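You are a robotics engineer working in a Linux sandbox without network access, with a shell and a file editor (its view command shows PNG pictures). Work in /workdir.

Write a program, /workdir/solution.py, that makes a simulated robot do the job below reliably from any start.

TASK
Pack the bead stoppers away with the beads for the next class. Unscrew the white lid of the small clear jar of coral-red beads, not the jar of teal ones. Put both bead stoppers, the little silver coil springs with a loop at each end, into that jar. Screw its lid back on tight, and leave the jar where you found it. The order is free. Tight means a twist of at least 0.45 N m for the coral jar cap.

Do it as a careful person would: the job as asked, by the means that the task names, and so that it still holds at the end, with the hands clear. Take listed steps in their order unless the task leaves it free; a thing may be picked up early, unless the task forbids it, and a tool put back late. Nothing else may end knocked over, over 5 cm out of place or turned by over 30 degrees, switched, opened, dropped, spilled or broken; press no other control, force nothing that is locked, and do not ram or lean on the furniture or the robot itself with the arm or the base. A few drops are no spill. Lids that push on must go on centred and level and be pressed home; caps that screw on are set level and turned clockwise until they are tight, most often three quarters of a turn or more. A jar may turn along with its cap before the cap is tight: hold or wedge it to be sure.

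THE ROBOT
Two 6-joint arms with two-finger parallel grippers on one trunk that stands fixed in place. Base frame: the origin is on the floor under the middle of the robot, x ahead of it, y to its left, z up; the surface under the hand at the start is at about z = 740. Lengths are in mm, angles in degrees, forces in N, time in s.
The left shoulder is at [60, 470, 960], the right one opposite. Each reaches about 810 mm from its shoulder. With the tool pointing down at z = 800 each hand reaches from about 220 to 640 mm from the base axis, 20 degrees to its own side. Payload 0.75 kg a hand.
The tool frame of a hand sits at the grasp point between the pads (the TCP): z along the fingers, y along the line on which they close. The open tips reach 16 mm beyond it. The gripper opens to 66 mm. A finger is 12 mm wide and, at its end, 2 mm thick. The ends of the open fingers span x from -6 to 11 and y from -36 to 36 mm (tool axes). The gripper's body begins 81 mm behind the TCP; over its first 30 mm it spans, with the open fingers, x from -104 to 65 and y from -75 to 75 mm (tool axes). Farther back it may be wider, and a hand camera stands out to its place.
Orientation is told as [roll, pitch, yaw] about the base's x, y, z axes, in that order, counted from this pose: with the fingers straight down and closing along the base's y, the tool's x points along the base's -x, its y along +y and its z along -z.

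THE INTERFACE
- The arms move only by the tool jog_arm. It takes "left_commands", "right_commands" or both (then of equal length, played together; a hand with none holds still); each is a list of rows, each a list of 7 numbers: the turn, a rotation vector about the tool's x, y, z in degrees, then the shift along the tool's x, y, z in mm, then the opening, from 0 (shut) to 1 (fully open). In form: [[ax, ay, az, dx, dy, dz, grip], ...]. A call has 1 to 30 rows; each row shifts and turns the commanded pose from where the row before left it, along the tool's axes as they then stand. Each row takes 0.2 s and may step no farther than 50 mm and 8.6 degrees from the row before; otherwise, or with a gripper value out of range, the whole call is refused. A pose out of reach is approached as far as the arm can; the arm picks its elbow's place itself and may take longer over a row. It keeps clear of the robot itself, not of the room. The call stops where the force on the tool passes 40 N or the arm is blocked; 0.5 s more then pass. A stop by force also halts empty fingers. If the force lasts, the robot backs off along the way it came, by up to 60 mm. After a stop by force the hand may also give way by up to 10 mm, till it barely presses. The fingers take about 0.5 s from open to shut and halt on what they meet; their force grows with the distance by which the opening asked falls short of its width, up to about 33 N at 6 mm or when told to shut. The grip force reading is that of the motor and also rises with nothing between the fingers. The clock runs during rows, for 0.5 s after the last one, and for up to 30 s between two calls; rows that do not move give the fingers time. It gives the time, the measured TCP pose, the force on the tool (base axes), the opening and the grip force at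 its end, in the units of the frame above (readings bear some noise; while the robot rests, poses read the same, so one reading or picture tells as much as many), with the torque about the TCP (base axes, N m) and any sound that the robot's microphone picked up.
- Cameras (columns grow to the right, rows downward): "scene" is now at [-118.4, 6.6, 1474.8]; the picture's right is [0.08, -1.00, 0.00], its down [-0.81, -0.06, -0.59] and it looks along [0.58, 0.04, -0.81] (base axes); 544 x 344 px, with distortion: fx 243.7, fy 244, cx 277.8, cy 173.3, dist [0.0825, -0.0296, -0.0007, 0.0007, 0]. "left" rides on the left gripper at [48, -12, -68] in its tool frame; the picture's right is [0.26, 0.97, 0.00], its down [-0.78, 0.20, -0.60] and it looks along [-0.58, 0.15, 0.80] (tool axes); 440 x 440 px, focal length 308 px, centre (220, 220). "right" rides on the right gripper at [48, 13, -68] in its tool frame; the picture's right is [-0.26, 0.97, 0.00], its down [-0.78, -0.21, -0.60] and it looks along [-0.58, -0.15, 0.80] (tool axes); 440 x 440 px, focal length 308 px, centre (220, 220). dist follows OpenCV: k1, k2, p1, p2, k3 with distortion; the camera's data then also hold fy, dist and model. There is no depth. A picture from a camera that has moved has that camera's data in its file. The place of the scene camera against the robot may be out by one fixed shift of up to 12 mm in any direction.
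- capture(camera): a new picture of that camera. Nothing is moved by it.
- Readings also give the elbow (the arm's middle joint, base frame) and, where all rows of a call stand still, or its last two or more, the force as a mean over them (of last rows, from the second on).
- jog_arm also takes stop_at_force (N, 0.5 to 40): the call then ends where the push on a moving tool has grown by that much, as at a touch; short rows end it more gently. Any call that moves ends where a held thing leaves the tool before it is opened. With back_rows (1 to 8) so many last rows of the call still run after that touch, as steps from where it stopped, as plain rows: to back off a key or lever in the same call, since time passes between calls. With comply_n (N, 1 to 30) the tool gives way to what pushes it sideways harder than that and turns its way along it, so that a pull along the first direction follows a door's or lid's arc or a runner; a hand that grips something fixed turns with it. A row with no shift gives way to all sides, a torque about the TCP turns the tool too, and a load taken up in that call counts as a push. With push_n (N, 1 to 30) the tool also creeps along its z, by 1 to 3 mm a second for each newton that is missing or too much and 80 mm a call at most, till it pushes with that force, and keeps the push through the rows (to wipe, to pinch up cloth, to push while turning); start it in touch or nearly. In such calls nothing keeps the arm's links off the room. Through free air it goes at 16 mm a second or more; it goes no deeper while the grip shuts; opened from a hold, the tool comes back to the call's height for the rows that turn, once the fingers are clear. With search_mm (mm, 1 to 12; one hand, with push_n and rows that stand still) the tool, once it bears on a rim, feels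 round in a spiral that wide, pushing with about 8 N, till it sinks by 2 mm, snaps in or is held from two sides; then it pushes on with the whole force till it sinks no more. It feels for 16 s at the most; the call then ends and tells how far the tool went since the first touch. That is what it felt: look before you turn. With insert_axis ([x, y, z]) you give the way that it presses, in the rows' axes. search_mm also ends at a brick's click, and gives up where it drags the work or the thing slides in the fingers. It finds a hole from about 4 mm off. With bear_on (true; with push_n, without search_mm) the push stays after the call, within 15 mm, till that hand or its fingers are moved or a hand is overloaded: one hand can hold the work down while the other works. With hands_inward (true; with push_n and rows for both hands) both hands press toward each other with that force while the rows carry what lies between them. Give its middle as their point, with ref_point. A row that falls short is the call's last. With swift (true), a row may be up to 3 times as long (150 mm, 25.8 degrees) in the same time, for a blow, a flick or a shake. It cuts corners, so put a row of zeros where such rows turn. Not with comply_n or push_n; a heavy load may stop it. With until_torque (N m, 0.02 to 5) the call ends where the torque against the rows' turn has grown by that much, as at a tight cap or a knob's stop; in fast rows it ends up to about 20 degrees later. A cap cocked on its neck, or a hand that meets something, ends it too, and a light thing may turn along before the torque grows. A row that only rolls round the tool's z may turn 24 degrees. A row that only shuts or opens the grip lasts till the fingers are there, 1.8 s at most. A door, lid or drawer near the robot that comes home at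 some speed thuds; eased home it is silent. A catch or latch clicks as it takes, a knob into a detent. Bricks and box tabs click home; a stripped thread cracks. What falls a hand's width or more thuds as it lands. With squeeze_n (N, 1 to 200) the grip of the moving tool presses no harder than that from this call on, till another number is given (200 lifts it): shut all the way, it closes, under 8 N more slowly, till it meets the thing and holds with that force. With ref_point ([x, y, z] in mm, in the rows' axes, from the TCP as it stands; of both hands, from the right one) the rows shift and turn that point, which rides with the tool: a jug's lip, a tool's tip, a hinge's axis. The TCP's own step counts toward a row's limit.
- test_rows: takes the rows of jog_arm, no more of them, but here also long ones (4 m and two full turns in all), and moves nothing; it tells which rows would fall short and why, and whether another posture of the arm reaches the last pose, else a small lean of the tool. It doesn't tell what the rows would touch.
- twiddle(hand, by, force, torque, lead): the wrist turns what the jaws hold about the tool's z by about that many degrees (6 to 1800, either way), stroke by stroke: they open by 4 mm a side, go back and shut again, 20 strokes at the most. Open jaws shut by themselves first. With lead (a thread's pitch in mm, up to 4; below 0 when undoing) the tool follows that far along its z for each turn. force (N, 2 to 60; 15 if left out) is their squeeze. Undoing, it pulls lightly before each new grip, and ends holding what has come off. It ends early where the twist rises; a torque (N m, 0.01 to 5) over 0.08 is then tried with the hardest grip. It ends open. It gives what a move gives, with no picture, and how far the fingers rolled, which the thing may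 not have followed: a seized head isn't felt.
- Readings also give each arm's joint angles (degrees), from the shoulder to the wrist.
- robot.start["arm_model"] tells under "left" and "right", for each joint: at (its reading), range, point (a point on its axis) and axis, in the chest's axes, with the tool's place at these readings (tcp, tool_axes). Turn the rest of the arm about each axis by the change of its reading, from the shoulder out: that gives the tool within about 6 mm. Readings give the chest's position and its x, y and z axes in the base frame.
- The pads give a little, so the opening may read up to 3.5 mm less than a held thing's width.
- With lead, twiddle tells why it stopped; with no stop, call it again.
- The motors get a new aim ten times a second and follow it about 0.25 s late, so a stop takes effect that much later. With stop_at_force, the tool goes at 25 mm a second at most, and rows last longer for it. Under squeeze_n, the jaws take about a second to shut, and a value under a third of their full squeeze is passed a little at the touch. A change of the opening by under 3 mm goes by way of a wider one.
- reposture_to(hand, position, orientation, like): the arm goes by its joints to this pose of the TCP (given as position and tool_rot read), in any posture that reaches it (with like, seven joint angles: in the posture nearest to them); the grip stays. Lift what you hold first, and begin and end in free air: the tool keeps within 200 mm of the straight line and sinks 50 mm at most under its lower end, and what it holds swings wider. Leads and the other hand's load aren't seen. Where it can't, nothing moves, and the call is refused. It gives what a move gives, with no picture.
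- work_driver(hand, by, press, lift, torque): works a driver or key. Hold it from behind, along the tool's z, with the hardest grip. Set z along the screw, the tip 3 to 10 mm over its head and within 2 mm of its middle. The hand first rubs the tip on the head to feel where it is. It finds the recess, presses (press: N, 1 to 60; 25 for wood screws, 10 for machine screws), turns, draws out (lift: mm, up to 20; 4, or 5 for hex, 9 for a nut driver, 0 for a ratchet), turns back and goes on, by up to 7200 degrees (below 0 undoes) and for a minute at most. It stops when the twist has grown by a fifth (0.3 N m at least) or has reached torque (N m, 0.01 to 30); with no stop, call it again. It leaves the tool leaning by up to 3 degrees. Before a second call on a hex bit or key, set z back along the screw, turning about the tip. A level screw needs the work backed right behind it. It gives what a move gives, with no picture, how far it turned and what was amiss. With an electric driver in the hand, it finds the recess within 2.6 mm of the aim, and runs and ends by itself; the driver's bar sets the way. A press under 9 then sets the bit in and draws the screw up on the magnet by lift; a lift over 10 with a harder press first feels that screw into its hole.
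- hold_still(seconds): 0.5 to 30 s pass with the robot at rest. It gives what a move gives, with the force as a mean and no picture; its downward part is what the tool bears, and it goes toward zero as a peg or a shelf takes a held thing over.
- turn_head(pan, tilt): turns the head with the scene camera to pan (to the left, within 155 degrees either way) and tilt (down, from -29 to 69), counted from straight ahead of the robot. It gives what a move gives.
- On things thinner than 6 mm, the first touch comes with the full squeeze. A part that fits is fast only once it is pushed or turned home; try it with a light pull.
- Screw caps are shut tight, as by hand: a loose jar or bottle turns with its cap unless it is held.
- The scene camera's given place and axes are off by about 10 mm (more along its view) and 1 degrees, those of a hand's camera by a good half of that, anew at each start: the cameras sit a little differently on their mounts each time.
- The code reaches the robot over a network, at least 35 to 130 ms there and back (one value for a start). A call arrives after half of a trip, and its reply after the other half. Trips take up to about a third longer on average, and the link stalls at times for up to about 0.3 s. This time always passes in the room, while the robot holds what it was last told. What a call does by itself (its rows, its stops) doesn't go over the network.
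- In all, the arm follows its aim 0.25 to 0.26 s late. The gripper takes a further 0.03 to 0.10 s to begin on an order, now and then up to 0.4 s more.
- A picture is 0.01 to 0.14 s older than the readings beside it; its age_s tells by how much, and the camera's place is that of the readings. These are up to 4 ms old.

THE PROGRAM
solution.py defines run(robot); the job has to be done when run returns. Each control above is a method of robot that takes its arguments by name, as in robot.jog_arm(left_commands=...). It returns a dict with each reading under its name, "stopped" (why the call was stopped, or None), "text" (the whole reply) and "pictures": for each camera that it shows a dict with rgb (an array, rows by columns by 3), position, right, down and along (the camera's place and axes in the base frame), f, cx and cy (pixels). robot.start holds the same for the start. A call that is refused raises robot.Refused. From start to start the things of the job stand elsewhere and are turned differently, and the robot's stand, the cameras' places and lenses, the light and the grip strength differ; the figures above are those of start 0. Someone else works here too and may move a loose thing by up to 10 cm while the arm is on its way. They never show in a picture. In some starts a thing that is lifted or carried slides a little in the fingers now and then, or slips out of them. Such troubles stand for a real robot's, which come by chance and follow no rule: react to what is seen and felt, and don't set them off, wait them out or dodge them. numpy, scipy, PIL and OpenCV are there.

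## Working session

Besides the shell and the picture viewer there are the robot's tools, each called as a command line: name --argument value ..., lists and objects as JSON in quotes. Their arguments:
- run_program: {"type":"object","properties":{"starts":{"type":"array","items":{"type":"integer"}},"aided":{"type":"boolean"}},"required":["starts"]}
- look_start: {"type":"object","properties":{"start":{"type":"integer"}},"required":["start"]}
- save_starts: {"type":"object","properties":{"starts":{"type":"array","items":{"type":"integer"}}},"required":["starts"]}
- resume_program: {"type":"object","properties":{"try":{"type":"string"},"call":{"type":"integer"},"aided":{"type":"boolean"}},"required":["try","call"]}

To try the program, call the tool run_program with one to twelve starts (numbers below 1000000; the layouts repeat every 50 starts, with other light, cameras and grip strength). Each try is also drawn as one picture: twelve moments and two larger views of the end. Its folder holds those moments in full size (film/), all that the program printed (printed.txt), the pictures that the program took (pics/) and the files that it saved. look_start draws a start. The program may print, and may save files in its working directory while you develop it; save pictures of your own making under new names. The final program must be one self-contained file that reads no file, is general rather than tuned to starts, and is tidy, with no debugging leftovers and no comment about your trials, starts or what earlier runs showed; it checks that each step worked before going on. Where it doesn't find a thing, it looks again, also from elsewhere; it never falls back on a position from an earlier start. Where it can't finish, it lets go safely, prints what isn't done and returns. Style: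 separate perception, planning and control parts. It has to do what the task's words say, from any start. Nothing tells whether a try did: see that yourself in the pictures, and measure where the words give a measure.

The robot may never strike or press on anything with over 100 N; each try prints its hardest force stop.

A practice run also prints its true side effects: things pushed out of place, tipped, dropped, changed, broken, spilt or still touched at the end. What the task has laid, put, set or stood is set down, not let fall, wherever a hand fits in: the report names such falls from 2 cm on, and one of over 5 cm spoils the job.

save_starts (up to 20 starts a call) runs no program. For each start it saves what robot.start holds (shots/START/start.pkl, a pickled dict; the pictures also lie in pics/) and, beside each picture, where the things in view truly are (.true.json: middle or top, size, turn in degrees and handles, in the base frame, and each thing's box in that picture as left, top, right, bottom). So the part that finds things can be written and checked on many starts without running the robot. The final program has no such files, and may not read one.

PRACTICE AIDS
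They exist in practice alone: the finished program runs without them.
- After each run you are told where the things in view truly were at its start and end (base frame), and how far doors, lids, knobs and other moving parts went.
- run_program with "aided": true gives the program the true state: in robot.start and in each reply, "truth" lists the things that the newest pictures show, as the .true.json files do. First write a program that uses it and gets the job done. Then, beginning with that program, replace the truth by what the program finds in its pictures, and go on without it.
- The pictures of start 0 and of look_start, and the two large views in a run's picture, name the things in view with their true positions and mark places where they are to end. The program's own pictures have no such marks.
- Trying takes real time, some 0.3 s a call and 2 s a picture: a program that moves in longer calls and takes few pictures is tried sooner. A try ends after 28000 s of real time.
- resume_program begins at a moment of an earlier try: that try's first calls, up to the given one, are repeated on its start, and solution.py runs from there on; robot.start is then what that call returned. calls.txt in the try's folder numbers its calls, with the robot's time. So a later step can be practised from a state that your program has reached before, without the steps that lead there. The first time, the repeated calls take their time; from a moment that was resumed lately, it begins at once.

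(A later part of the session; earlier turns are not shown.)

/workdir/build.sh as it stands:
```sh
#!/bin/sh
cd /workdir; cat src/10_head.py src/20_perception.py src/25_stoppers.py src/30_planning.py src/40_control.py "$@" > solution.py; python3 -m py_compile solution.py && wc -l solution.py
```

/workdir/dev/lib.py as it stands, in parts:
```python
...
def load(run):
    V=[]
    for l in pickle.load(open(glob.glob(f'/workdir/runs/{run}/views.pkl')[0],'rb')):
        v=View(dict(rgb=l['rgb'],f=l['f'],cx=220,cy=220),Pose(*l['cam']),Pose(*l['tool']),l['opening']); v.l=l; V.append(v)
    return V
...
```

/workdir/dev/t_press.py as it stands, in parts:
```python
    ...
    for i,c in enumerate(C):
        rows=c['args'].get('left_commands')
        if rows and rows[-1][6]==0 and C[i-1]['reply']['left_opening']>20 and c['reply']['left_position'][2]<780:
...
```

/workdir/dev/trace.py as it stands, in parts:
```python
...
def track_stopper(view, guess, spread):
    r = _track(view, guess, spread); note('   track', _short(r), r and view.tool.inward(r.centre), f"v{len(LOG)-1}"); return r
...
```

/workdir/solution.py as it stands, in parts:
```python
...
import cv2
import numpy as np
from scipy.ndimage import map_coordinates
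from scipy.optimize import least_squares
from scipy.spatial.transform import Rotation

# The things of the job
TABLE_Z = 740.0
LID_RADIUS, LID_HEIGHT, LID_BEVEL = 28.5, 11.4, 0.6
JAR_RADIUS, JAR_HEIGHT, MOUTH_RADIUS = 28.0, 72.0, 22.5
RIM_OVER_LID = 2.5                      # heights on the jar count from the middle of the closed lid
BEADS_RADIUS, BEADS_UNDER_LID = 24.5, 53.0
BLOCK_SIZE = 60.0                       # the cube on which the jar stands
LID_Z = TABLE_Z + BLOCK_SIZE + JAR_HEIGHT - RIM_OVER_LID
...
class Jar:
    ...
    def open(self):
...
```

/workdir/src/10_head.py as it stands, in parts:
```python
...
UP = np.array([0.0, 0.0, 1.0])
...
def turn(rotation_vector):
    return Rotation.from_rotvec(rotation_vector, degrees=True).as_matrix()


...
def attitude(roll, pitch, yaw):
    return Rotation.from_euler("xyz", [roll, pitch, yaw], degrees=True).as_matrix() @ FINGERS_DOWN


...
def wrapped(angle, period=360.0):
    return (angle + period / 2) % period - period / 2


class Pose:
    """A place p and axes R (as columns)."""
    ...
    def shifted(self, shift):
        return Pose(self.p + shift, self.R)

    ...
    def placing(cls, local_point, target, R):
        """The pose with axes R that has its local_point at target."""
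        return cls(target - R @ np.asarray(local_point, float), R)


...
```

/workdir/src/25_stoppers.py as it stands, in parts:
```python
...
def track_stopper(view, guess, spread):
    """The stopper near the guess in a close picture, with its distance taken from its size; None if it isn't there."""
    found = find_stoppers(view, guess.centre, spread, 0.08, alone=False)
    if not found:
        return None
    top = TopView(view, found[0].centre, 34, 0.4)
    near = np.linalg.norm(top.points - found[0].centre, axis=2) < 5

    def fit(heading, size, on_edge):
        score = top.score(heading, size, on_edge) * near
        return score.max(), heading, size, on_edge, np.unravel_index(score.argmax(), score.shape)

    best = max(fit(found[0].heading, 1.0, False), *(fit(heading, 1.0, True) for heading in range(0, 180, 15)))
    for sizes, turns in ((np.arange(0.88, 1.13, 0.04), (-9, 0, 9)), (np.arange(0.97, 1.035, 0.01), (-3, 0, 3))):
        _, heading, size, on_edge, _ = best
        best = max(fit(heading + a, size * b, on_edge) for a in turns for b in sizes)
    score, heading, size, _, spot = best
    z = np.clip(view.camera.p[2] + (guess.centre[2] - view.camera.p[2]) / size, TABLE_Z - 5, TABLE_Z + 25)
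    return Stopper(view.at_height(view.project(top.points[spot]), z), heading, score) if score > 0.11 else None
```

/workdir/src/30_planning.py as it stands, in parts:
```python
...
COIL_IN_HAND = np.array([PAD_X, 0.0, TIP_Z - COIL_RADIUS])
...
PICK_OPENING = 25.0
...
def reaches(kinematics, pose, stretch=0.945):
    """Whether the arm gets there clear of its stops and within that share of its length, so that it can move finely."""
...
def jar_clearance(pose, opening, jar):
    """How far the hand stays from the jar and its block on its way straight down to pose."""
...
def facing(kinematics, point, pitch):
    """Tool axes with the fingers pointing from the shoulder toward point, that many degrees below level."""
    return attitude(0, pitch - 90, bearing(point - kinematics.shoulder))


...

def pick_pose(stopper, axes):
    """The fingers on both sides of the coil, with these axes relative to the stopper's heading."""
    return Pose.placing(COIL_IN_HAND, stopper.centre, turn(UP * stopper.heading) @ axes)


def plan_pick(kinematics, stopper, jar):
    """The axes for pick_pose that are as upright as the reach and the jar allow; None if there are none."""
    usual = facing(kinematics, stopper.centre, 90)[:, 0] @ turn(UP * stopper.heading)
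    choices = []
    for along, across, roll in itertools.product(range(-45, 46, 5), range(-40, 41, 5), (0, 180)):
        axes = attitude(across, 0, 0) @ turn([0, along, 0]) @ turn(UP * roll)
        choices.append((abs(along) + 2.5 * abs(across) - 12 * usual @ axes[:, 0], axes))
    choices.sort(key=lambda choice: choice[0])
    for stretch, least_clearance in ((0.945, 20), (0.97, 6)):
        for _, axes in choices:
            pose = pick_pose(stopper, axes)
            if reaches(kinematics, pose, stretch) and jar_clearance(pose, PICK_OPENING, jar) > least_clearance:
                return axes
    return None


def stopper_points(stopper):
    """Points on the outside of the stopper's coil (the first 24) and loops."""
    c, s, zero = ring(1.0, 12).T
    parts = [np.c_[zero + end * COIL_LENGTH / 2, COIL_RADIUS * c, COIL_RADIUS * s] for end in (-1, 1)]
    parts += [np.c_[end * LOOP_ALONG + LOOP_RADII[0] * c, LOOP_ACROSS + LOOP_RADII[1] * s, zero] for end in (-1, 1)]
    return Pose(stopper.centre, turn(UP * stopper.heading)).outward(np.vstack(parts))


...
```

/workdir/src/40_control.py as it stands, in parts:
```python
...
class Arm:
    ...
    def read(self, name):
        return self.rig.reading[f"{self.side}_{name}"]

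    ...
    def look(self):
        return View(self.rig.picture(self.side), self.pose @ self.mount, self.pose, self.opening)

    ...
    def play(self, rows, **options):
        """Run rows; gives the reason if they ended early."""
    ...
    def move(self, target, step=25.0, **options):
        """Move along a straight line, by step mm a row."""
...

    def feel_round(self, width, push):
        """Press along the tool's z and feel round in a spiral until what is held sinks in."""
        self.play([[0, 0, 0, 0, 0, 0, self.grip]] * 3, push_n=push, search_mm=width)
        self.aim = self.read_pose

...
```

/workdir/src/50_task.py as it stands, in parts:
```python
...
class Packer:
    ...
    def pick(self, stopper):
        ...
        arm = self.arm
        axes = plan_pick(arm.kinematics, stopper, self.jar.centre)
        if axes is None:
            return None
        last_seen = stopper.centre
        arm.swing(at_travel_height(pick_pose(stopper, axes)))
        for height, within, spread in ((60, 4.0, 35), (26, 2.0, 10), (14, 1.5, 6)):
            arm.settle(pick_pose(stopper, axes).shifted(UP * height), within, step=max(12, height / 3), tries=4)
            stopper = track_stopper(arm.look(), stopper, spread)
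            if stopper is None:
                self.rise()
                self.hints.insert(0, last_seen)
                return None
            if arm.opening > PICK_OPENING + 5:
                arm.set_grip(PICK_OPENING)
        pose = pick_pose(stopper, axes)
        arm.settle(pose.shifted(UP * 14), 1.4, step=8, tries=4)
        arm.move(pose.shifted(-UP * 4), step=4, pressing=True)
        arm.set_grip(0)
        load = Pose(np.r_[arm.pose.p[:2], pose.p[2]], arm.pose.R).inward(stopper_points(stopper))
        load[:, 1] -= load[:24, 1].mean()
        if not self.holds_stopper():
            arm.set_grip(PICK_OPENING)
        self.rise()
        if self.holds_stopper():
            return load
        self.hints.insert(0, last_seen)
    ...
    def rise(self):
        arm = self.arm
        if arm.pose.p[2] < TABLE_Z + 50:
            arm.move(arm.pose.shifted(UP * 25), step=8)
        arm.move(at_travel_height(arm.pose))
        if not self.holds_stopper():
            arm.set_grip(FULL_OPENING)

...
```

```bash
cd /workdir && sed -i 's/TABLE_Z - 5, TABLE_Z + 25/TABLE_Z, TABLE_Z + 25/' src/25_stoppers.py && python3 - <<'E'
import pickle,numpy as np
C=pickle.load(open('/workdir/runs/014_start3/calls.pkl','rb'))
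rows=np.round(C[67]['args']['left_commands'],3).tolist()
open('/workdir/solution.py','w').write('''
import numpy as np
ROWS=%r
def run(robot):
    def rep(n,r): print(n,r['time'],r['left_position'],r['left_tool_rot'],r['left_ft_force'],r['left_opening'],r['stopped'], r['text'][:0])
    g=ROWS[0][6]
    rep('down',robot.jog_arm(left_commands=ROWS[:3]+[[0,0,0,0,0,0,g]]*2))
    r=robot.jog_arm(left_commands=[[0,0,0,0,0,0,g]]*4,push_n=2,insert_axis=[0,0,1]); rep('push',r); print(r['text'][:400])
    rep('push',robot.jog_arm(left_commands=[[0,0,0,0,0,0,g]]*4,push_n=2))
    rep('close',robot.jog_arm(left_commands=[[0,0,0,0,0,0,0]]*2))
    rep('up',robot.jog_arm(left_commands=[[0,0,0,0,0,-8,0]]*5))
''' % rows)
print(np.array(rows))
E
```

```text
[[-6.5400e-01  2.5900e-01 -1.0000e-02  1.7850e+00  2.3350e+00  1.1149e+01
   3.7900e-01]
 [-5.9000e-02 -1.7000e-02  1.5000e-02  3.1500e-01  2.0200e-01  3.6060e+00
   3.7900e-01]
 [-3.7000e-02 -2.6000e-02  1.3000e-02  2.4400e-01  4.0000e-02  3.5190e+00
   3.7900e-01]
 [-1.5000e-02 -3.5000e-02  1.1000e-02  1.7300e-01 -1.2300e-01  3.4350e+00
   3.7900e-01]
 [ 7.0000e-03 -4.4000e-02  9.0000e-03  1.0200e-01 -2.8700e-01  3.3520e+00
   3.7900e-01]
 [-0.0000e+00 -0.0000e+00 -0.0000e+00  0.0000e+00  0.0000e+00  0.0000e+00
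   3.7900e-01]
 [-0.0000e+00 -0.0000e+00  0.0000e+00  0.0000e+00  0.0000e+00  0.0000e+00
   3.7900e-01]]
```

resume_program --try "014_start3" --call 95 --aided true

```text
start 3: the program ran to its end; ended at 171 s after 5 calls; force stops 0; side effects: bead stopper is still touched; jar coral/cap is still touched; picture: runs/015_start3/film.png
truly, at the start (base frame, mm): coral bead jar middle [350.0, -150.0, 836.0], turned -90.0 degrees; spring bead stopper middle [283.0, 146.0, 745.0], turned -80.0 degrees; spring bead stopper middle [382.0, 174.0, 745.0], turned -154.0 degrees; coral jar cap middle [350.0, -150.0, 869.0], turned -90.0 degrees; acrylic block middle [350.0, -150.0, 770.0], turned -90.0 degrees; silver band ring middle [500.0, 50.0, 742.0], turned -90.0 degrees; repair dish middle [540.0, 160.0, 752.0], turned -90.0 degrees; round resin pendant middle [530.0, -110.0, 742.0], turned -90.0 degrees; oval resin pendant middle [530.0, -170.0, 742.0], turned -90.0 degrees; silver signet ring middle [500.0, 10.0, 744.0], turned -90.0 degrees; bead dish middle [515.0, 310.0, 757.0], turned -90.0 degrees; silver bangle middle [570.0, 30.0, 743.0], turned -90.0 degrees; teal jar cap middle [600.0, 350.0, 809.0], turned -90.0 degrees; cleaner start key middle [664.0, 94.0, 783.0], slid to -0.0 (shut 0.0, open 2.0)
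truly, at the end (base frame, mm): coral bead jar middle [350.0, -150.0, 836.0], turned -89.0 degrees; spring bead stopper middle [347.0, -155.0, 835.0], turned -69.0 degrees; spring bead stopper middle [378.0, 180.0, 768.0], turned -156.0 degrees; coral jar cap middle [478.0, -368.0, 907.0], turned -155.0 degrees; repair dish middle [540.0, 160.0, 752.0], turned -90.0 degrees; silver band ring middle [500.0, 50.0, 742.0], turned -90.0 degrees; bead dish middle [515.0, 310.0, 757.0], turned -90.0 degrees; silver signet ring middle [500.0, 10.0, 744.0], turned -90.0 degrees; hand mirror middle [585.0, -315.0, 746.0], turned 0.0 degrees; bead scale middle [585.0, -510.0, 749.0], turned -90.0 degrees; silver bangle middle [570.0, 30.0, 743.0], turned -90.0 degrees; oval resin pendant middle [530.0, -170.0, 742.0], turned -90.0 degrees; teal bead jar middle [600.0, 350.0, 776.0], turned -90.0 degrees; teal jar cap middle [600.0, 350.0, 809.0], turned -90.0 degrees; acrylic block middle [350.0, -150.0, 770.0], turned -90.0 degrees; cleaner start key middle [664.0, 94.0, 783.0], slid to -0.0 (shut 0.0, open 2.0)
truly, parts that move: cleaner start key slides from 0 (shut) to 2 (open) mm: -0 at the start, -0 to -0 on the way, -0 at the end; turntable key slides from 0 (shut) to 2 (open) mm: -0 at the start, -0 to -0 on the way, -0 at the end; lamp timer key slides from 0 (shut) to 2 (open) mm: -0 at the start, -0 to -0 on the way, -0 at the end; lamp tray slides from 0 (shut) to 100 (open) mm: 0 at the start, 0 to 0 on the way, 0 at the end
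down 165.0 [383.6, 177.8, 758.6] [0.9, -4.3, 23.9] [-5.5, 4.6, 5.8] 25.1 None 
push 166.4 [383.4, 177.9, 755.5] [0.9, -4.3, 23.8] [-7.6, 6.3, 8.5] 25.2 None 
time: 166.4
left_position: [383.4, 177.9, 755.5]
left_tool_rot: [0.9, -4.3, 23.8]
left_ft_force: [-7.6, 6.3, 8.5]
left_mean force: [-6.07, 4.86, 6.39]
left_ft_torque: [0.32, 0.34, 0.02]
left_opening: 25.2
left_grip_force: 0.8
left_joint angles: [44.1, 35.7, 0.0, 100.0, -6.2, 43.8, 72.3]
left_elbow: [221.3, 314.3, 1170.5]
right_position: [478.3, -370.9, 914.7]
right_tool_rot: [3.9, -2.1, 178.8]
rig
push 167.8 [383.5, 177.7, 755.4] [0.9, -4.3, 23.8] [-7.6, 6.2, 9.6] 25.2 None 
close 169.0 [383.7, 178.8, 755.1] [1.1, -4.3, 23.8] [-3.7, 3.8, 11.4] 14.3 None 
up 170.6 [380.0, 180.6, 777.4] [2.0, -3.8, 24.1] [7.4, -5.1, -8.6] 14.3 None
```

```bash
cd /workdir && python3 - <<'E'
p='src/40_control.py'; s=open(p).read()
s=s.replace('''    def feel_round(self, width, push):''','''    def touch_down(self):
        """Creep straight down until the hand bears lightly on something."""
        start = self.pose
        if not self.play([[0, 0, 0, 0, 0, 0, self.grip]] * 4, push_n=2.0, insert_axis=(-UP @ start.R).tolist()):
            self.aim = self.aim.shifted(UP * (self.pose.p[2] - start.p[2] - 1.5))

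    def feel_round(self, width, push):''')
open(p,'w').write(s)

p='src/30_planning.py'; s=open(p).read()
old=s[s.index('def pick_pose'):s.index('def stopper_points')]
new='''def pick_pose(stopper, axes):
    """The hand with these axes and with its fingers on both sides of the coil."""
    return Pose.placing(COIL_IN_HAND, stopper.centre, axes)


def plan_pick(kinematics, stopper, jar):
    """Tool axes for the pick that are as upright as the reach and the jar allow; None if there are none."""
    usual = facing(kinematics, stopper.centre, 90)[:, 0]
    choices = []
    for along, across, roll in itertools.product(range(-45, 46, 5), range(-40, 41, 5), (0, 180)):
        axes = attitude(across, 0, stopper.heading) @ turn([0, along, 0]) @ turn(UP * roll)
        choices.append((abs(along) + 2.5 * abs(across) - 12 * usual @ axes[:, 0], axes))
    choices.sort(key=lambda choice: choice[0])
    for stretch, least_clearance in ((0.945, 20), (0.97, 6)):
        for _, axes in choices:
            pose = pick_pose(stopper, axes)
            if reaches(kinematics, pose, stretch) and jar_clearance(pose, PICK_OPENING, jar) > least_clearance:
                return axes
    return None


'''
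s=s.replace(old,new)
open(p,'w').write(s)

p='src/50_task.py'; s=open(p).read()
s=s.replace('''            stopper = track_stopper(arm.look(), stopper, spread)
            if stopper is None:
                self.rise()
                self.hints.insert(0, last_seen)
                return None
''','''            heading, stopper = stopper.heading, track_stopper(arm.look(), stopper, spread)
            if stopper is None or abs(wrapped(stopper.heading - heading, 180)) > 35:
                self.rise()
                self.hints.insert(0, last_seen)
                return None
            axes = turn(UP * wrapped(stopper.heading - heading, 180)) @ axes
''')
s=s.replace('''        arm.move(pose.shifted(-UP * 4), step=4, pressing=True)
''','''        arm.move(pose, step=4, pressing=True)
        arm.touch_down()
''')
open(p,'w').write(s)
E
./build.sh src/50_task.py dev/dbg.py dev/trace.py
```

```text
1516 solution.py
```

run_program --starts '[10,11,12,13,14,15,16,17,18,19,20,21]' --aided true

```text
start 10: the program ran to its end; ended at 302 s after 179 calls; force stops 0; side effects: none; picture: runs/016_start10/film.png
truly, at the start (base frame, mm): coral bead jar middle [400.0, -150.0, 836.0], turned -90.0 degrees; spring bead stopper middle [428.0, 42.0, 745.0], turned 76.0 degrees; spring bead stopper middle [468.0, 32.0, 745.0], turned 105.0 degrees; coral jar cap middle [400.0, -150.0, 869.0], turned -90.0 degrees; acrylic block middle [400.0, -150.0, 770.0], turned -90.0 degrees; silver band ring middle [550.0, 50.0, 742.0], turned -90.0 degrees; silver signet ring middle [550.0, 10.0, 744.0], turned -90.0 degrees; repair dish middle [590.0, 160.0, 752.0], turned -90.0 degrees
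truly, at the end (base frame, mm): coral bead jar middle [400.0, -151.0, 836.0], turned -87.0 degrees; spring bead stopper middle [410.0, -148.0, 837.0], turned 114.0 degrees; spring bead stopper middle [395.0, -150.0, 832.0], turned -33.0 degrees; coral jar cap middle [400.0, -151.0, 869.0], turned -21.0 degrees; acrylic block middle [400.0, -150.0, 770.0], turned -90.0 degrees; oval resin pendant middle [580.0, -170.0, 742.0], turned -90.0 degrees; round resin pendant middle [580.0, -110.0, 742.0], turned -90.0 degrees; tool drawer middle [454.0, 92.0, 637.0], slid to 0.0 (shut 0.0, open 340.0); silver bangle middle [620.0, 30.0, 743.0], turned -90.0 degrees; repair dish middle [590.0, 160.0, 752.0], turned -90.0 degrees; hand mirror middle [635.0, -315.0, 746.0], turned 0.0 degrees; cleaner start key middle [714.0, 94.0, 783.0], slid to -0.0 (shut 0.0, open 2.0); packing drawer middle [454.0, -437.0, 637.0], slid to 0.0 (shut 0.0, open 340.0); bead dish middle [565.0, 310.0, 757.0], turned -90.0 degrees
truly, parts that move: tool drawer slides from 0 (shut) to 340 (open) mm: 0 at the start, 0 to 0 on the way, 0 at the end; cleaner start key slides from 0 (shut) to 2 (open) mm: -0 at the start, -0 to -0 on the way, -0 at the end; packing drawer slides from 0 (shut) to 340 (open) mm: 0 at the start, 0 to 0 on the way, 0 at the end; bead scale tare button slides from 0 (shut) to 2 (open) mm: -0 at the start, -0 to -0 on the way, -0 at the end; lamp timer key slides from 0 (shut) to 2 (open) mm: -0 at the start, -0 to -0 on the way, -0 at the end; lamp tray slides from 0 (shut) to 100 (open) mm: 0 at the start, 0 to 0 on the way, 0 at the end; turntable key slides from 0 (shut) to 2 (open) mm: -0 at the start, -0 to -0 on the way, -0 at the end
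2 of 2 stoppers are in the jar; the lid is tight.

start 11: the program ran to its end; ended at 278 s after 163 calls; force stops 0; side effects: none; picture: runs/016_start11/film.png
truly, at the start (base frame, mm): coral bead jar middle [400.0, -150.0, 836.0], turned -90.0 degrees; spring bead stopper middle [275.0, 61.0, 745.0], turned -76.0 degrees; spring bead stopper middle [439.0, 105.0, 745.0], turned -30.0 degrees; coral jar cap middle [400.0, -150.0, 869.0], turned -90.0 degrees; acrylic block middle [400.0, -150.0, 770.0], turned -90.0 degrees; oval resin pendant middle [580.0, -170.0, 742.0], turned -90.0 degrees; round resin pendant middle [580.0, -110.0, 742.0], turned -90.0 degrees; silver band ring middle [550.0, 50.0, 742.0], turned -90.0 degrees; silver signet ring middle [550.0, 10.0, 744.0], turned -90.0 degrees; hand mirror middle [635.0, -315.0, 746.0], turned 0.0 degrees; repair dish middle [590.0, 160.0, 752.0], turned -90.0 degrees
truly, at the end (base frame, mm): coral bead jar middle [398.0, -153.0, 836.0], turned -90.0 degrees; spring bead stopper middle [403.0, -151.0, 839.0], turned -44.0 degrees; spring bead stopper middle [395.0, -158.0, 834.0], turned -66.0 degrees; coral jar cap middle [398.0, -153.0, 869.0], turned -11.0 degrees; acrylic block middle [400.0, -150.0, 770.0], turned -90.0 degrees; silver signet ring middle [550.0, 10.0, 744.0], turned -90.0 degrees; oval resin pendant middle [580.0, -170.0, 742.0], turned -90.0 degrees; round resin pendant middle [580.0, -110.0, 742.0], turned -90.0 degrees; tool drawer middle [454.0, 92.0, 637.0], slid to 0.0 (shut 0.0, open 340.0); silver bangle middle [620.0, 30.0, 743.0], turned -90.0 degrees; repair dish middle [590.0, 160.0, 752.0], turned -90.0 degrees; hand mirror middle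 [635.0, -315.0, 746.0], turned 0.0 degrees; packing drawer middle [454.0, -437.0, 637.0], slid to 0.0 (shut 0.0, open 340.0)
truly, parts that move: bead scale tare button slides from 0 (shut) to 2 (open) mm: -0 at the start, -0 to -0 on the way, -0 at the end; 10 dollar key slides from 0 (shut) to 2 (open) mm: -0 at the start, -0 to -0 on the way, -0 at the end; packing drawer slides from 0 (shut) to 340 (open) mm: 0 at the start, 0 to 0 on the way, 0 at the end; 25 dollar key slides from 0 (shut) to 2 (open) mm: -0 at the start, -0 to -0 on the way, -0 at the end; tool drawer slides from 0 (shut) to 340 (open) mm: 0 at the start, 0 to 0 on the way, 0 at the end; lamp timer key slides from 0 (shut) to 2 (open) mm: -0 at the start, -0 to -0 on the way, -0 at the end; lamp tray slides from 0 (shut) to 100 (open) mm: 0 at the start, 0 to 0 on the way, 0 at the end; cleaner start key slides from 0 (shut) to 2 (open) mm: -0 at the start, -0 to -0 on the way, -0 at the end
2 of 2 stoppers are in the jar; the lid is tight.

start 12: the program ran to its end; ended at 288 s after 162 calls; force stops 0; side effects: none; picture: runs/016_start12/film.png
truly, at the start (base frame, mm): coral bead jar middle [400.0, -150.0, 836.0], turned -90.0 degrees; spring bead stopper middle [308.0, 176.0, 745.0], turned 69.0 degrees; spring bead stopper middle [414.0, 117.0, 745.0], turned 151.0 degrees; coral jar cap middle [400.0, -150.0, 869.0], turned -90.0 degrees; acrylic block middle [400.0, -150.0, 770.0], turned -90.0 degrees; oval resin pendant middle [580.0, -170.0, 742.0], turned -90.0 degrees; round resin pendant middle [580.0, -110.0, 742.0], turned -90.0 degrees; silver band ring middle [550.0, 50.0, 742.0], turned -90.0 degrees; silver signet ring middle [550.0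, 10.0, 744.0], turned -90.0 degrees; repair dish middle [590.0, 160.0, 752.0], turned -90.0 degrees
truly, at the end (base frame, mm): coral bead jar middle [396.0, -152.0, 836.0], turned -87.0 degrees; spring bead stopper middle [384.0, -161.0, 834.0], turned 125.0 degrees; spring bead stopper middle [400.0, -154.0, 836.0], turned 124.0 degrees; coral jar cap middle [396.0, -152.0, 869.0], turned -14.0 degrees; acrylic block middle [400.0, -150.0, 770.0], turned -90.0 degrees; oval resin pendant middle [580.0, -170.0, 742.0], turned -90.0 degrees; round resin pendant middle [580.0, -110.0, 742.0], turned -90.0 degrees; tool drawer middle [454.0, 92.0, 637.0], slid to 0.0 (shut 0.0, open 340.0); silver bangle middle [620.0, 30.0, 743.0], turned -90.0 degrees; repair dish middle [590.0, 160.0, 752.0], turned -90.0 degrees; hand mirror middle [635.0, -315.0, 746.0], turned 0.0 degrees; packing drawer middle [454.0, -437.0, 637.0], slid to 0.0 (shut 0.0, open 340.0); bead dish middle [565.0, 310.0, 757.0], turned -90.0 degrees
truly, parts that move: packing drawer slides from 0 (shut) to 340 (open) mm: 0 at the start, 0 to 0 on the way, 0 at the end; turntable key slides from 0 (shut) to 2 (open) mm: -0 at the start, -0 to -0 on the way, -0 at the end; tool drawer slides from 0 (shut) to 340 (open) mm: 0 at the start, 0 to 0 on the way, 0 at the end; bead scale tare button slides from 0 (shut) to 2 (open) mm: -0 at the start, -0 to -0 on the way, -0 at the end; lamp timer key slides from 0 (shut) to 2 (open) mm: -0 at the start, -0 to -0 on the way, -0 at the end; 10 dollar key slides from 0 (shut) to 2 (open) mm: -0 at the start, -0 to -0 on the way, -0 at the end; lamp tray slides from 0 (shut) to 100 (open) mm: 0 at the start, 0 to 0 on the way, 0 at the end; cleaner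 start key slides from 0 (shut) to 2 (open) mm: -0 at the start, -0 to -0 on the way, -0 at the end
2 of 2 stoppers are in the jar; the lid is tight.

start 13: the program ran to its end; ended at 276 s after 160 calls; force stops 0; side effects: none; picture: runs/016_start13/film.png
truly, at the start (base frame, mm): coral bead jar middle [350.0, -100.0, 836.0], turned -90.0 degrees; spring bead stopper middle [301.0, 216.0, 745.0], turned -14.0 degrees; spring bead stopper middle [390.0, 143.0, 745.0], turned 115.0 degrees; coral jar cap middle [350.0, -100.0, 869.0], turned -90.0 degrees; acrylic block middle [350.0, -100.0, 770.0], turned -90.0 degrees; silver band ring middle [500.0, 100.0, 742.0], turned -90.0 degrees; silver signet ring middle [500.0, 60.0, 744.0], turned -90.0 degrees; oval resin pendant middle [530.0, -120.0, 742.0], turned -90.0 degrees; repair dish middle [540.0, 210.0, 752.0], turned -90.0 degrees; round resin pendant middle [530.0, -60.0, 742.0], turned -90.0 degrees; silver bangle middle [570.0, 80.0, 743.0], turned -90.0 degrees; bead dish middle [515.0, 360.0, 757.0], turned -90.0 degrees; cleaner start key middle [664.0, 144.0, 783.0], slid to -0.0 (shut 0.0, open 2.0); teal jar cap middle [600.0, 400.0, 809.0], turned -90.0 degrees
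truly, at the end (base frame, mm): coral bead jar middle [352.0, -101.0, 836.0], turned -91.0 degrees; spring bead stopper middle [343.0, -106.0, 834.0], turned -63.0 degrees; spring bead stopper middle [356.0, -103.0, 836.0], turned 116.0 degrees; coral jar cap middle [352.0, -101.0, 869.0], turned -24.0 degrees; acrylic block middle [350.0, -100.0, 770.0], turned -90.0 degrees; oval resin pendant middle [530.0, -120.0, 742.0], turned -90.0 degrees; round resin pendant middle [530.0, -60.0, 742.0], turned -90.0 degrees; silver bangle middle [570.0, 80.0, 743.0], turned -90.0 degrees; repair dish middle [540.0, 210.0, 752.0], turned -90.0 degrees; hand mirror middle [585.0, -265.0, 746.0], turned 0.0 degrees; bead dish middle [515.0, 360.0, 757.0], turned -90.0 degrees
truly, parts that move: cleaner start key slides from 0 (shut) to 2 (open) mm: -0 at the start, -0 to -0 on the way, -0 at the end; turntable key slides from 0 (shut) to 2 (open) mm: -0 at the start, -0 to -0 on the way, -0 at the end; lamp timer key slides from 0 (shut) to 2 (open) mm: -0 at the start, -0 to -0 on the way, -0 at the end; bead scale tare button slides from 0 (shut) to 2 (open) mm: -0 at the start, -0 to -0 on the way, -0 at the end; 10 dollar key slides from 0 (shut) to 2 (open) mm: -0 at the start, -0 to -0 on the way, -0 at the end; 25 dollar key slides from 0 (shut) to 2 (open) mm: -0 at the start, -0 to -0 on the way, -0 at the end; lamp tray slides from 0 (shut) to 100 (open) mm: 0 at the start, 0 to 0 on the way, 0 at the end; turntable plate turns from 0 (shut) to 360 (open) degrees: -0 at the start, -0 to -0 on the way, -0 at the end
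2 of 2 stoppers are in the jar; the lid is tight.

start 14: the program ran to its end; ended at 649 s after 336 calls; force stops 0; side effects: none; picture: runs/016_start14/film.png
truly, at the start (base frame, mm): coral bead jar middle [450.0, -200.0, 836.0], turned -90.0 degrees; spring bead stopper middle [407.0, -23.0, 745.0], turned -98.0 degrees; spring bead stopper middle [529.0, 54.0, 745.0], turned 67.0 degrees; coral jar cap middle [450.0, -200.0, 869.0], turned -90.0 degrees; acrylic block middle [450.0, -200.0, 770.0], turned -90.0 degrees; silver band ring middle [600.0, 0.0, 742.0], turned -90.0 degrees
truly, at the end (base frame, mm): coral bead jar middle [452.0, -198.0, 836.0], turned -87.0 degrees; spring bead stopper middle [455.0, -190.0, 830.0], turned 17.0 degrees; spring bead stopper middle [496.0, -54.0, 745.0], turned 87.0 degrees; coral jar cap middle [452.0, -198.0, 870.0], turned -13.0 degrees; acrylic block middle [450.0, -200.0, 770.0], turned -90.0 degrees; silver signet ring middle [600.0, -40.0, 744.0], turned -90.0 degrees; oval resin pendant middle [630.0, -220.0, 742.0], turned -90.0 degrees; round resin pendant middle [630.0, -160.0, 742.0], turned -90.0 degrees; silver band ring middle [600.0, 0.0, 742.0], turned -90.0 degrees; tool drawer middle [504.0, 42.0, 637.0], slid to 0.0 (shut 0.0, open 340.0); silver bangle middle [670.0, -20.0, 743.0], turned -90.0 degrees; repair dish middle [640.0, 110.0, 752.0], turned -90.0 degrees; hand mirror middle [685.0, -365.0, 746.0], turned 0.0 degrees; cleaner start key middle [764.0, 44.0, 783.0], slid to -0.0 (shut 0.0, open 2.0); lamp timer key middle [860.0, -210.0, 826.0], slid to -0.0 (shut 0.0, open 2.0); packing drawer middle [504.0, -487.0, 637.0], slid to 0.0 (shut 0.0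, open 340.0)
truly, parts that move: tool drawer slides from 0 (shut) to 340 (open) mm: 0 at the start, 0 to 0 on the way, 0 at the end; cleaner start key slides from 0 (shut) to 2 (open) mm: -0 at the start, -0 to -0 on the way, -0 at the end; packing drawer slides from 0 (shut) to 340 (open) mm: 0 at the start, 0 to 0 on the way, 0 at the end; lamp timer key slides from 0 (shut) to 2 (open) mm: -0 at the start, -0 to -0 on the way, -0 at the end; lamp tray slides from 0 (shut) to 100 (open) mm: 0 at the start, 0 to 0 on the way, 0 at the end; turntable key slides from 0 (shut) to 2 (open) mm: -0 at the start, -0 to -0 on the way, -0 at the end; bead scale tare button slides from 0 (shut) to 2 (open) mm: -0 at the start, -0 to -0 on the way, -0 at the end; 10 dollar key slides from 0 (shut) to 2 (open) mm: -0 at the start, -0 to -0 on the way, -0 at the end
1 of 2 stoppers are in the jar; the lid is tight.

start 15: the program ran to its end; ended at 265 s after 151 calls; force stops 0; side effects: none; picture: runs/016_start15/film.png
truly, at the start (base frame, mm): coral bead jar middle [400.0, -100.0, 836.0], turned -90.0 degrees; spring bead stopper middle [351.0, 234.0, 745.0], turned -6.0 degrees; spring bead stopper middle [421.0, 141.0, 745.0], turned 39.0 degrees; coral jar cap middle [400.0, -100.0, 869.0], turned -90.0 degrees; acrylic block middle [400.0, -100.0, 770.0], turned -90.0 degrees
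truly, at the end (base frame, mm): coral bead jar middle [400.0, -101.0, 836.0], turned -83.0 degrees; spring bead stopper middle [400.0, -106.0, 835.0], turned -57.0 degrees; spring bead stopper middle [404.0, -94.0, 837.0], turned -43.0 degrees; coral jar cap middle [400.0, -101.0, 869.0], turned -8.0 degrees; acrylic block middle [400.0, -100.0, 770.0], turned -90.0 degrees; oval resin pendant middle [580.0, -120.0, 742.0], turned -90.0 degrees; round resin pendant middle [580.0, -60.0, 742.0], turned -90.0 degrees; tool drawer middle [454.0, 142.0, 637.0], slid to 0.0 (shut 0.0, open 340.0); silver bangle middle [620.0, 80.0, 743.0], turned -90.0 degrees; repair dish middle [590.0, 210.0, 752.0], turned -90.0 degrees; hand mirror middle [635.0, -265.0, 746.0], turned 0.0 degrees; packing drawer middle [454.0, -387.0, 637.0], slid to 0.0 (shut 0.0, open 340.0); bead dish middle [565.0, 360.0, 757.0], turned -90.0 degrees
truly, parts that move: bead scale tare button slides from 0 (shut) to 2 (open) mm: -0 at the start, -0 to -0 on the way, -0 at the end; tool drawer slides from 0 (shut) to 340 (open) mm: 0 at the start, 0 to 0 on the way, 0 at the end; packing drawer slides from 0 (shut) to 340 (open) mm: 0 at the start, 0 to 0 on the way, 0 at the end; lamp timer key slides from 0 (shut) to 2 (open) mm: -0 at the start, -0 to -0 on the way, -0 at the end; lamp tray slides from 0 (shut) to 100 (open) mm: 0 at the start, 0 to 0 on the way, 0 at the end; cleaner start key slides from 0 (shut) to 2 (open) mm: -0 at the start, -0 to -0 on the way, -0 at the end; 10 dollar key slides from 0 (shut) to 2 (open) mm: -0 at the start, -0 to -0 on the way, -0 at the end; 25 dollar key slides from 0 (shut) to 2 (open) mm: -0 at the start, -0 to -0 on the way, -0 at the end
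2 of 2 stoppers are in the jar; the lid is tight.

start 16: the program ran to its end; ended at 495 s after 255 calls; force stops 1, the hardest at 40 N; side effects: bead stopper was dropped, not set down; bead stopper was dropped, not set down; picture: runs/016_start16/film.png
truly, at the start (base frame, mm): coral bead jar middle [450.0, -200.0, 836.0], turned -90.0 degrees; spring bead stopper middle [453.0, 12.0, 745.0], turned -72.0 degrees; spring bead stopper middle [504.0, 85.0, 745.0], turned -5.0 degrees; coral jar cap middle [450.0, -200.0, 869.0], turned -90.0 degrees; acrylic block middle [450.0, -200.0, 770.0], turned -90.0 degrees
truly, at the end (base frame, mm): coral bead jar middle [449.0, -200.0, 836.0], turned -87.0 degrees; spring bead stopper middle [467.0, -301.0, 745.0], turned 143.0 degrees; spring bead stopper middle [615.0, -198.0, 748.0], turned 76.0 degrees; coral jar cap middle [449.0, -200.0, 869.0], turned -19.0 degrees; acrylic block middle [450.0, -200.0, 770.0], turned -90.0 degrees; silver signet ring middle [600.0, -40.0, 744.0], turned -90.0 degrees; oval resin pendant middle [630.0, -220.0, 742.0], turned -90.0 degrees; silver band ring middle [600.0, 0.0, 742.0], turned -90.0 degrees; round resin pendant middle [630.0, -160.0, 742.0], turned -90.0 degrees; tool drawer middle [504.0, 42.0, 637.0], slid to 0.0 (shut 0.0, open 340.0); silver bangle middle [670.0, -20.0, 743.0], turned -90.0 degrees; repair dish middle [640.0, 110.0, 752.0], turned -90.0 degrees; hand mirror middle [685.0, -365.0, 746.0], turned 0.0 degrees; cleaner start key middle [764.0, 44.0, 783.0], slid to -0.0 (shut 0.0, open 2.0); lamp timer key middle [860.0, -210.0, 826.0], slid to -0.0 (shut 0.0, open 2.0); packing drawer middle [504.0, -487.0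, 637.0], slid to 0.0 (shut 0.0, open 340.0)
truly, parts that move: tool drawer slides from 0 (shut) to 340 (open) mm: 0 at the start, 0 to 0 on the way, 0 at the end; cleaner start key slides from 0 (shut) to 2 (open) mm: -0 at the start, -0 to -0 on the way, -0 at the end; packing drawer slides from 0 (shut) to 340 (open) mm: 0 at the start, 0 to 0 on the way, 0 at the end; lamp timer key slides from 0 (shut) to 2 (open) mm: -0 at the start, -0 to -0 on the way, -0 at the end; lamp tray slides from 0 (shut) to 100 (open) mm: 0 at the start, 0 to 0 on the way, 0 at the end; turntable key slides from 0 (shut) to 2 (open) mm: -0 at the start, -0 to -0 on the way, -0 at the end; turntable plate turns from 0 (shut) to 360 (open) degrees: -0 at the start, -0 to -0 on the way, -0 at the end; bead scale tare button slides from 0 (shut) to 2 (open) mm: -0 at the start, -0 to -0 on the way, -0 at the end
0 of 2 stoppers are in the jar; the lid is tight.

start 17: the program ran to its end; ended at 311 s after 196 calls; force stops 0; side effects: none; picture: runs/016_start17/film.png
truly, at the start (base frame, mm): coral bead jar middle [400.0, -150.0, 836.0], turned -90.0 degrees; spring bead stopper middle [445.0, 188.0, 745.0], turned -15.0 degrees; spring bead stopper middle [464.0, 147.0, 745.0], turned -179.0 degrees; coral jar cap middle [400.0, -150.0, 869.0], turned -90.0 degrees; acrylic block middle [400.0, -150.0, 770.0], turned -90.0 degrees; round resin pendant middle [580.0, -110.0, 742.0], turned -90.0 degrees; oval resin pendant middle [580.0, -170.0, 742.0], turned -90.0 degrees; silver signet ring middle [550.0, 10.0, 744.0], turned -90.0 degrees; silver band ring middle [550.0, 50.0, 742.0], turned -90.0 degrees; repair dish middle [590.0, 160.0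, 752.0], turned -90.0 degrees
truly, at the end (base frame, mm): coral bead jar middle [405.0, -146.0, 836.0], turned -86.0 degrees; spring bead stopper middle [395.0, -147.0, 842.0], turned 132.0 degrees; spring bead stopper middle [404.0, -136.0, 835.0], turned -80.0 degrees; coral jar cap middle [405.0, -146.0, 869.0], turned -9.0 degrees; acrylic block middle [400.0, -150.0, 770.0], turned -90.0 degrees; oval resin pendant middle [580.0, -170.0, 742.0], turned -90.0 degrees; round resin pendant middle [580.0, -110.0, 742.0], turned -90.0 degrees; tool drawer middle [454.0, 92.0, 637.0], slid to 0.0 (shut 0.0, open 340.0); silver bangle middle [620.0, 30.0, 743.0], turned -90.0 degrees; repair dish middle [590.0, 160.0, 752.0], turned -90.0 degrees; hand mirror middle [635.0, -315.0, 746.0], turned 0.0 degrees; packing drawer middle [454.0, -437.0, 637.0], slid to 0.0 (shut 0.0, open 340.0); bead dish middle [565.0, 310.0, 757.0], turned -90.0 degrees
truly, parts that move: bead scale tare button slides from 0 (shut) to 2 (open) mm: -0 at the start, -0 to -0 on the way, -0 at the end; packing drawer slides from 0 (shut) to 340 (open) mm: 0 at the start, 0 to 0 on the way, 0 at the end; turntable key slides from 0 (shut) to 2 (open) mm: -0 at the start, -0 to -0 on the way, -0 at the end; tool drawer slides from 0 (shut) to 340 (open) mm: 0 at the start, 0 to 0 on the way, 0 at the end; lamp timer key slides from 0 (shut) to 2 (open) mm: -0 at the start, -0 to -0 on the way, -0 at the end; lamp tray slides from 0 (shut) to 100 (open) mm: 0 at the start, 0 to 0 on the way, 0 at the end; cleaner start key slides from 0 (shut) to 2 (open) mm: -0 at the start, -0 to -0 on the way, -0 at the end; turntable plate turns from 0 (shut) to 360 (open) degrees: -0 at the start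, -0 to -0 on the way, -0 at the end
2 of 2 stoppers are in the jar; the lid is tight.

start 18: the program ran to its end; ended at 286 s after 168 calls; force stops 0; side effects: none; picture: runs/016_start18/film.png
truly, at the start (base frame, mm): coral bead jar middle [450.0, -100.0, 836.0], turned -90.0 degrees; spring bead stopper middle [432.0, 74.0, 745.0], turned -162.0 degrees; spring bead stopper middle [499.0, 181.0, 745.0], turned -104.0 degrees; coral jar cap middle [450.0, -100.0, 869.0], turned -90.0 degrees; acrylic block middle [450.0, -100.0, 770.0], turned -90.0 degrees
truly, at the end (base frame, mm): coral bead jar middle [450.0, -102.0, 836.0], turned -83.0 degrees; spring bead stopper middle [462.0, -101.0, 837.0], turned 115.0 degrees; spring bead stopper middle [448.0, -107.0, 835.0], turned -62.0 degrees; coral jar cap middle [450.0, -102.0, 869.0], turned -26.0 degrees; acrylic block middle [450.0, -100.0, 770.0], turned -90.0 degrees; silver signet ring middle [600.0, 60.0, 744.0], turned -90.0 degrees; oval resin pendant middle [630.0, -120.0, 742.0], turned -90.0 degrees; round resin pendant middle [630.0, -60.0, 742.0], turned -90.0 degrees; tool drawer middle [504.0, 142.0, 637.0], slid to 0.0 (shut 0.0, open 340.0); silver bangle middle [670.0, 80.0, 743.0], turned -90.0 degrees; repair dish middle [640.0, 210.0, 752.0], turned -90.0 degrees; hand mirror middle [685.0, -265.0, 746.0], turned 0.0 degrees; packing drawer middle [504.0, -387.0, 637.0], slid to 0.0 (shut 0.0, open 340.0)
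truly, parts that move: tool drawer slides from 0 (shut) to 340 (open) mm: 0 at the start, 0 to 0 on the way, 0 at the end; bead scale tare button slides from 0 (shut) to 2 (open) mm: -0 at the start, -0 to -0 on the way, -0 at the end; packing drawer slides from 0 (shut) to 340 (open) mm: 0 at the start, 0 to 0 on the way, 0 at the end; lamp timer key slides from 0 (shut) to 2 (open) mm: -0 at the start, -0 to -0 on the way, -0 at the end; lamp tray slides from 0 (shut) to 100 (open) mm: 0 at the start, 0 to 0 on the way, 0 at the end; cleaner start key slides from 0 (shut) to 2 (open) mm: -0 at the start, -0 to -0 on the way, -0 at the end; turntable key slides from 0 (shut) to 2 (open) mm: -0 at the start, -0 to -0 on the way, -0 at the end; turntable plate turns from 0 (shut) to 360 (open) degrees: -0 at the start, -0 to -0 on the way, -0 at the end
2 of 2 stoppers are in the jar; the lid is tight.

start 19: the program ran to its end; ended at 262 s after 157 calls; force stops 0; side effects: none; picture: runs/016_start19/film.png
truly, at the start (base frame, mm): coral bead jar middle [350.0, -150.0, 836.0], turned -90.0 degrees; spring bead stopper middle [248.0, 125.0, 745.0], turned 0.0 degrees; spring bead stopper middle [438.0, 37.0, 745.0], turned -74.0 degrees; coral jar cap middle [350.0, -150.0, 869.0], turned -90.0 degrees; acrylic block middle [350.0, -150.0, 770.0], turned -90.0 degrees; silver band ring middle [500.0, 50.0, 742.0], turned -90.0 degrees; silver signet ring middle [500.0, 10.0, 744.0], turned -90.0 degrees; repair dish middle [540.0, 160.0, 752.0], turned -90.0 degrees; silver bangle middle [570.0, 30.0, 743.0], turned -90.0 degrees; round resin pendant middle [530.0, -110.0, 742.0], turned -90.0 degrees; oval resin pendant middle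 [530.0, -170.0, 742.0], turned -90.0 degrees
truly, at the end (base frame, mm): coral bead jar middle [349.0, -150.0, 836.0], turned -92.0 degrees; spring bead stopper middle [345.0, -155.0, 834.0], turned 153.0 degrees; spring bead stopper middle [349.0, -140.0, 836.0], turned 102.0 degrees; coral jar cap middle [349.0, -150.0, 869.0], turned -24.0 degrees; acrylic block middle [350.0, -150.0, 770.0], turned -90.0 degrees; oval resin pendant middle [530.0, -170.0, 742.0], turned -90.0 degrees; round resin pendant middle [530.0, -110.0, 742.0], turned -90.0 degrees; silver bangle middle [570.0, 30.0, 743.0], turned -90.0 degrees; repair dish middle [540.0, 160.0, 752.0], turned -90.0 degrees; hand mirror middle [585.0, -315.0, 746.0], turned 0.0 degrees; bead dish middle [515.0, 310.0, 757.0], turned -90.0 degrees
truly, parts that move: bead scale tare button slides from 0 (shut) to 2 (open) mm: -0 at the start, -0 to -0 on the way, -0 at the end; lamp timer key slides from 0 (shut) to 2 (open) mm: -0 at the start, -0 to -0 on the way, -0 at the end; lamp tray slides from 0 (shut) to 100 (open) mm: 0 at the start, 0 to 0 on the way, 0 at the end; cleaner start key slides from 0 (shut) to 2 (open) mm: -0 at the start, -0 to -0 on the way, -0 at the end; turntable key slides from 0 (shut) to 2 (open) mm: -0 at the start, -0 to -0 on the way, -0 at the end; turntable plate turns from 0 (shut) to 360 (open) degrees: -0 at the start, -0 to -0 on the way, -0 at the end; cleaner lid turns from 0 (shut) to 100 (open) degrees: -0 at the start, -0 to -0 on the way, -0 at the end
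2 of 2 stoppers are in the jar; the lid is tight.

start 20: the program ran to its end; ended at 278 s after 158 calls; force stops 0; side effects: none; picture: runs/016_start20/film.png
truly, at the start (base frame, mm): coral bead jar middle [400.0, -200.0, 836.0], turned -90.0 degrees; spring bead stopper middle [272.0, 18.0, 745.0], turned 107.0 degrees; spring bead stopper middle [430.0, -4.0, 745.0], turned -29.0 degrees; coral jar cap middle [400.0, -200.0, 869.0], turned -90.0 degrees; acrylic block middle [400.0, -200.0, 770.0], turned -90.0 degrees; silver band ring middle [550.0, 0.0, 742.0], turned -90.0 degrees; silver signet ring middle [550.0, -40.0, 744.0], turned -90.0 degrees; repair dish middle [590.0, 110.0, 752.0], turned -90.0 degrees
truly, at the end (base frame, mm): coral bead jar middle [399.0, -200.0, 836.0], turned -90.0 degrees; spring bead stopper middle [403.0, -204.0, 839.0], turned 130.0 degrees; spring bead stopper middle [388.0, -208.0, 835.0], turned -76.0 degrees; coral jar cap middle [399.0, -200.0, 869.0], turned -20.0 degrees; acrylic block middle [400.0, -200.0, 770.0], turned -90.0 degrees; oval resin pendant middle [580.0, -220.0, 742.0], turned -90.0 degrees; round resin pendant middle [580.0, -160.0, 742.0], turned -90.0 degrees; tool drawer middle [454.0, 42.0, 637.0], slid to 0.0 (shut 0.0, open 340.0); silver bangle middle [620.0, -20.0, 743.0], turned -90.0 degrees; repair dish middle [590.0, 110.0, 752.0], turned -90.0 degrees; hand mirror middle [635.0, -365.0, 746.0], turned 0.0 degrees; cleaner start key middle [714.0, 44.0, 783.0], slid to -0.0 (shut 0.0, open 2.0); lamp timer key middle [810.0, -210.0, 826.0], slid to -0.0 (shut 0.0, open 2.0); packing drawer middle [454.0, -487.0, 637.0], slid to 0.0 (shut 0.0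, open 340.0); bead dish middle [565.0, 260.0, 757.0], turned -90.0 degrees
truly, parts that move: tool drawer slides from 0 (shut) to 340 (open) mm: 0 at the start, 0 to 0 on the way, 0 at the end; cleaner start key slides from 0 (shut) to 2 (open) mm: -0 at the start, -0 to -0 on the way, -0 at the end; packing drawer slides from 0 (shut) to 340 (open) mm: 0 at the start, 0 to 0 on the way, 0 at the end; lamp timer key slides from 0 (shut) to 2 (open) mm: -0 at the start, -0 to -0 on the way, -0 at the end; lamp tray slides from 0 (shut) to 100 (open) mm: 0 at the start, 0 to 0 on the way, 0 at the end; bead scale tare button slides from 0 (shut) to 2 (open) mm: -0 at the start, -0 to -0 on the way, -0 at the end; 10 dollar key slides from 0 (shut) to 2 (open) mm: -0 at the start, -0 to -0 on the way, -0 at the end; turntable key slides from 0 (shut) to 2 (open) mm: -0 at the start, -0 to -0 on the way, -0 at the end
2 of 2 stoppers are in the jar; the lid is tight.

start 21: the program ran to its end; ended at 293 s after 162 calls; force stops 0; side effects: none; picture: runs/016_start21/film.png
truly, at the start (base frame, mm): coral bead jar middle [400.0, -100.0, 836.0], turned -90.0 degrees; spring bead stopper middle [385.0, 136.0, 745.0], turned -152.0 degrees; spring bead stopper middle [427.0, 201.0, 745.0], turned -99.0 degrees; coral jar cap middle [400.0, -100.0, 869.0], turned -90.0 degrees; acrylic block middle [400.0, -100.0, 770.0], turned -90.0 degrees; round resin pendant middle [580.0, -60.0, 742.0], turned -90.0 degrees; oval resin pendant middle [580.0, -120.0, 742.0], turned -90.0 degrees; silver signet ring middle [550.0, 60.0, 744.0], turned -90.0 degrees; silver band ring middle [550.0, 100.0, 742.0], turned -90.0 degrees
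truly, at the end (base frame, mm): coral bead jar middle [402.0, -99.0, 836.0], turned -85.0 degrees; spring bead stopper middle [404.0, -92.0, 837.0], turned 126.0 degrees; spring bead stopper middle [400.0, -103.0, 834.0], turned -61.0 degrees; coral jar cap middle [402.0, -99.0, 869.0], turned -27.0 degrees; acrylic block middle [400.0, -100.0, 770.0], turned -90.0 degrees; silver signet ring middle [550.0, 60.0, 744.0], turned -90.0 degrees; oval resin pendant middle [580.0, -120.0, 742.0], turned -90.0 degrees; round resin pendant middle [580.0, -60.0, 742.0], turned -90.0 degrees; tool drawer middle [454.0, 142.0, 637.0], slid to 0.0 (shut 0.0, open 340.0); silver bangle middle [620.0, 80.0, 743.0], turned -90.0 degrees; repair dish middle [590.0, 210.0, 752.0], turned -90.0 degrees; hand mirror middle [635.0, -265.0, 746.0], turned 0.0 degrees; packing drawer middle [454.0, -387.0, 637.0], slid to 0.0 (shut 0.0, open 340.0); bead dish middle [565.0, 360.0, 757.0], turned -90.0 degrees
truly, parts that move: packing drawer slides from 0 (shut) to 340 (open) mm: 0 at the start, 0 to 0 on the way, 0 at the end; turntable key slides from 0 (shut) to 2 (open) mm: -0 at the start, -0 to -0 on the way, -0 at the end; tool drawer slides from 0 (shut) to 340 (open) mm: 0 at the start, 0 to 0 on the way, 0 at the end; bead scale tare button slides from 0 (shut) to 2 (open) mm: -0 at the start, -0 to -0 on the way, -0 at the end; 10 dollar key slides from 0 (shut) to 2 (open) mm: -0 at the start, -0 to -0 on the way, -0 at the end; lamp timer key slides from 0 (shut) to 2 (open) mm: -0 at the start, -0 to -0 on the way, -0 at the end; lamp tray slides from 0 (shut) to 100 (open) mm: 0 at the start, 0 to 0 on the way, 0 at the end; cleaner start key slides from 0 (shut) to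 2 (open) mm: -0 at the start, -0 to -0 on the way, -0 at the end
2 of 2 stoppers are in the jar; the lid is tight.
```

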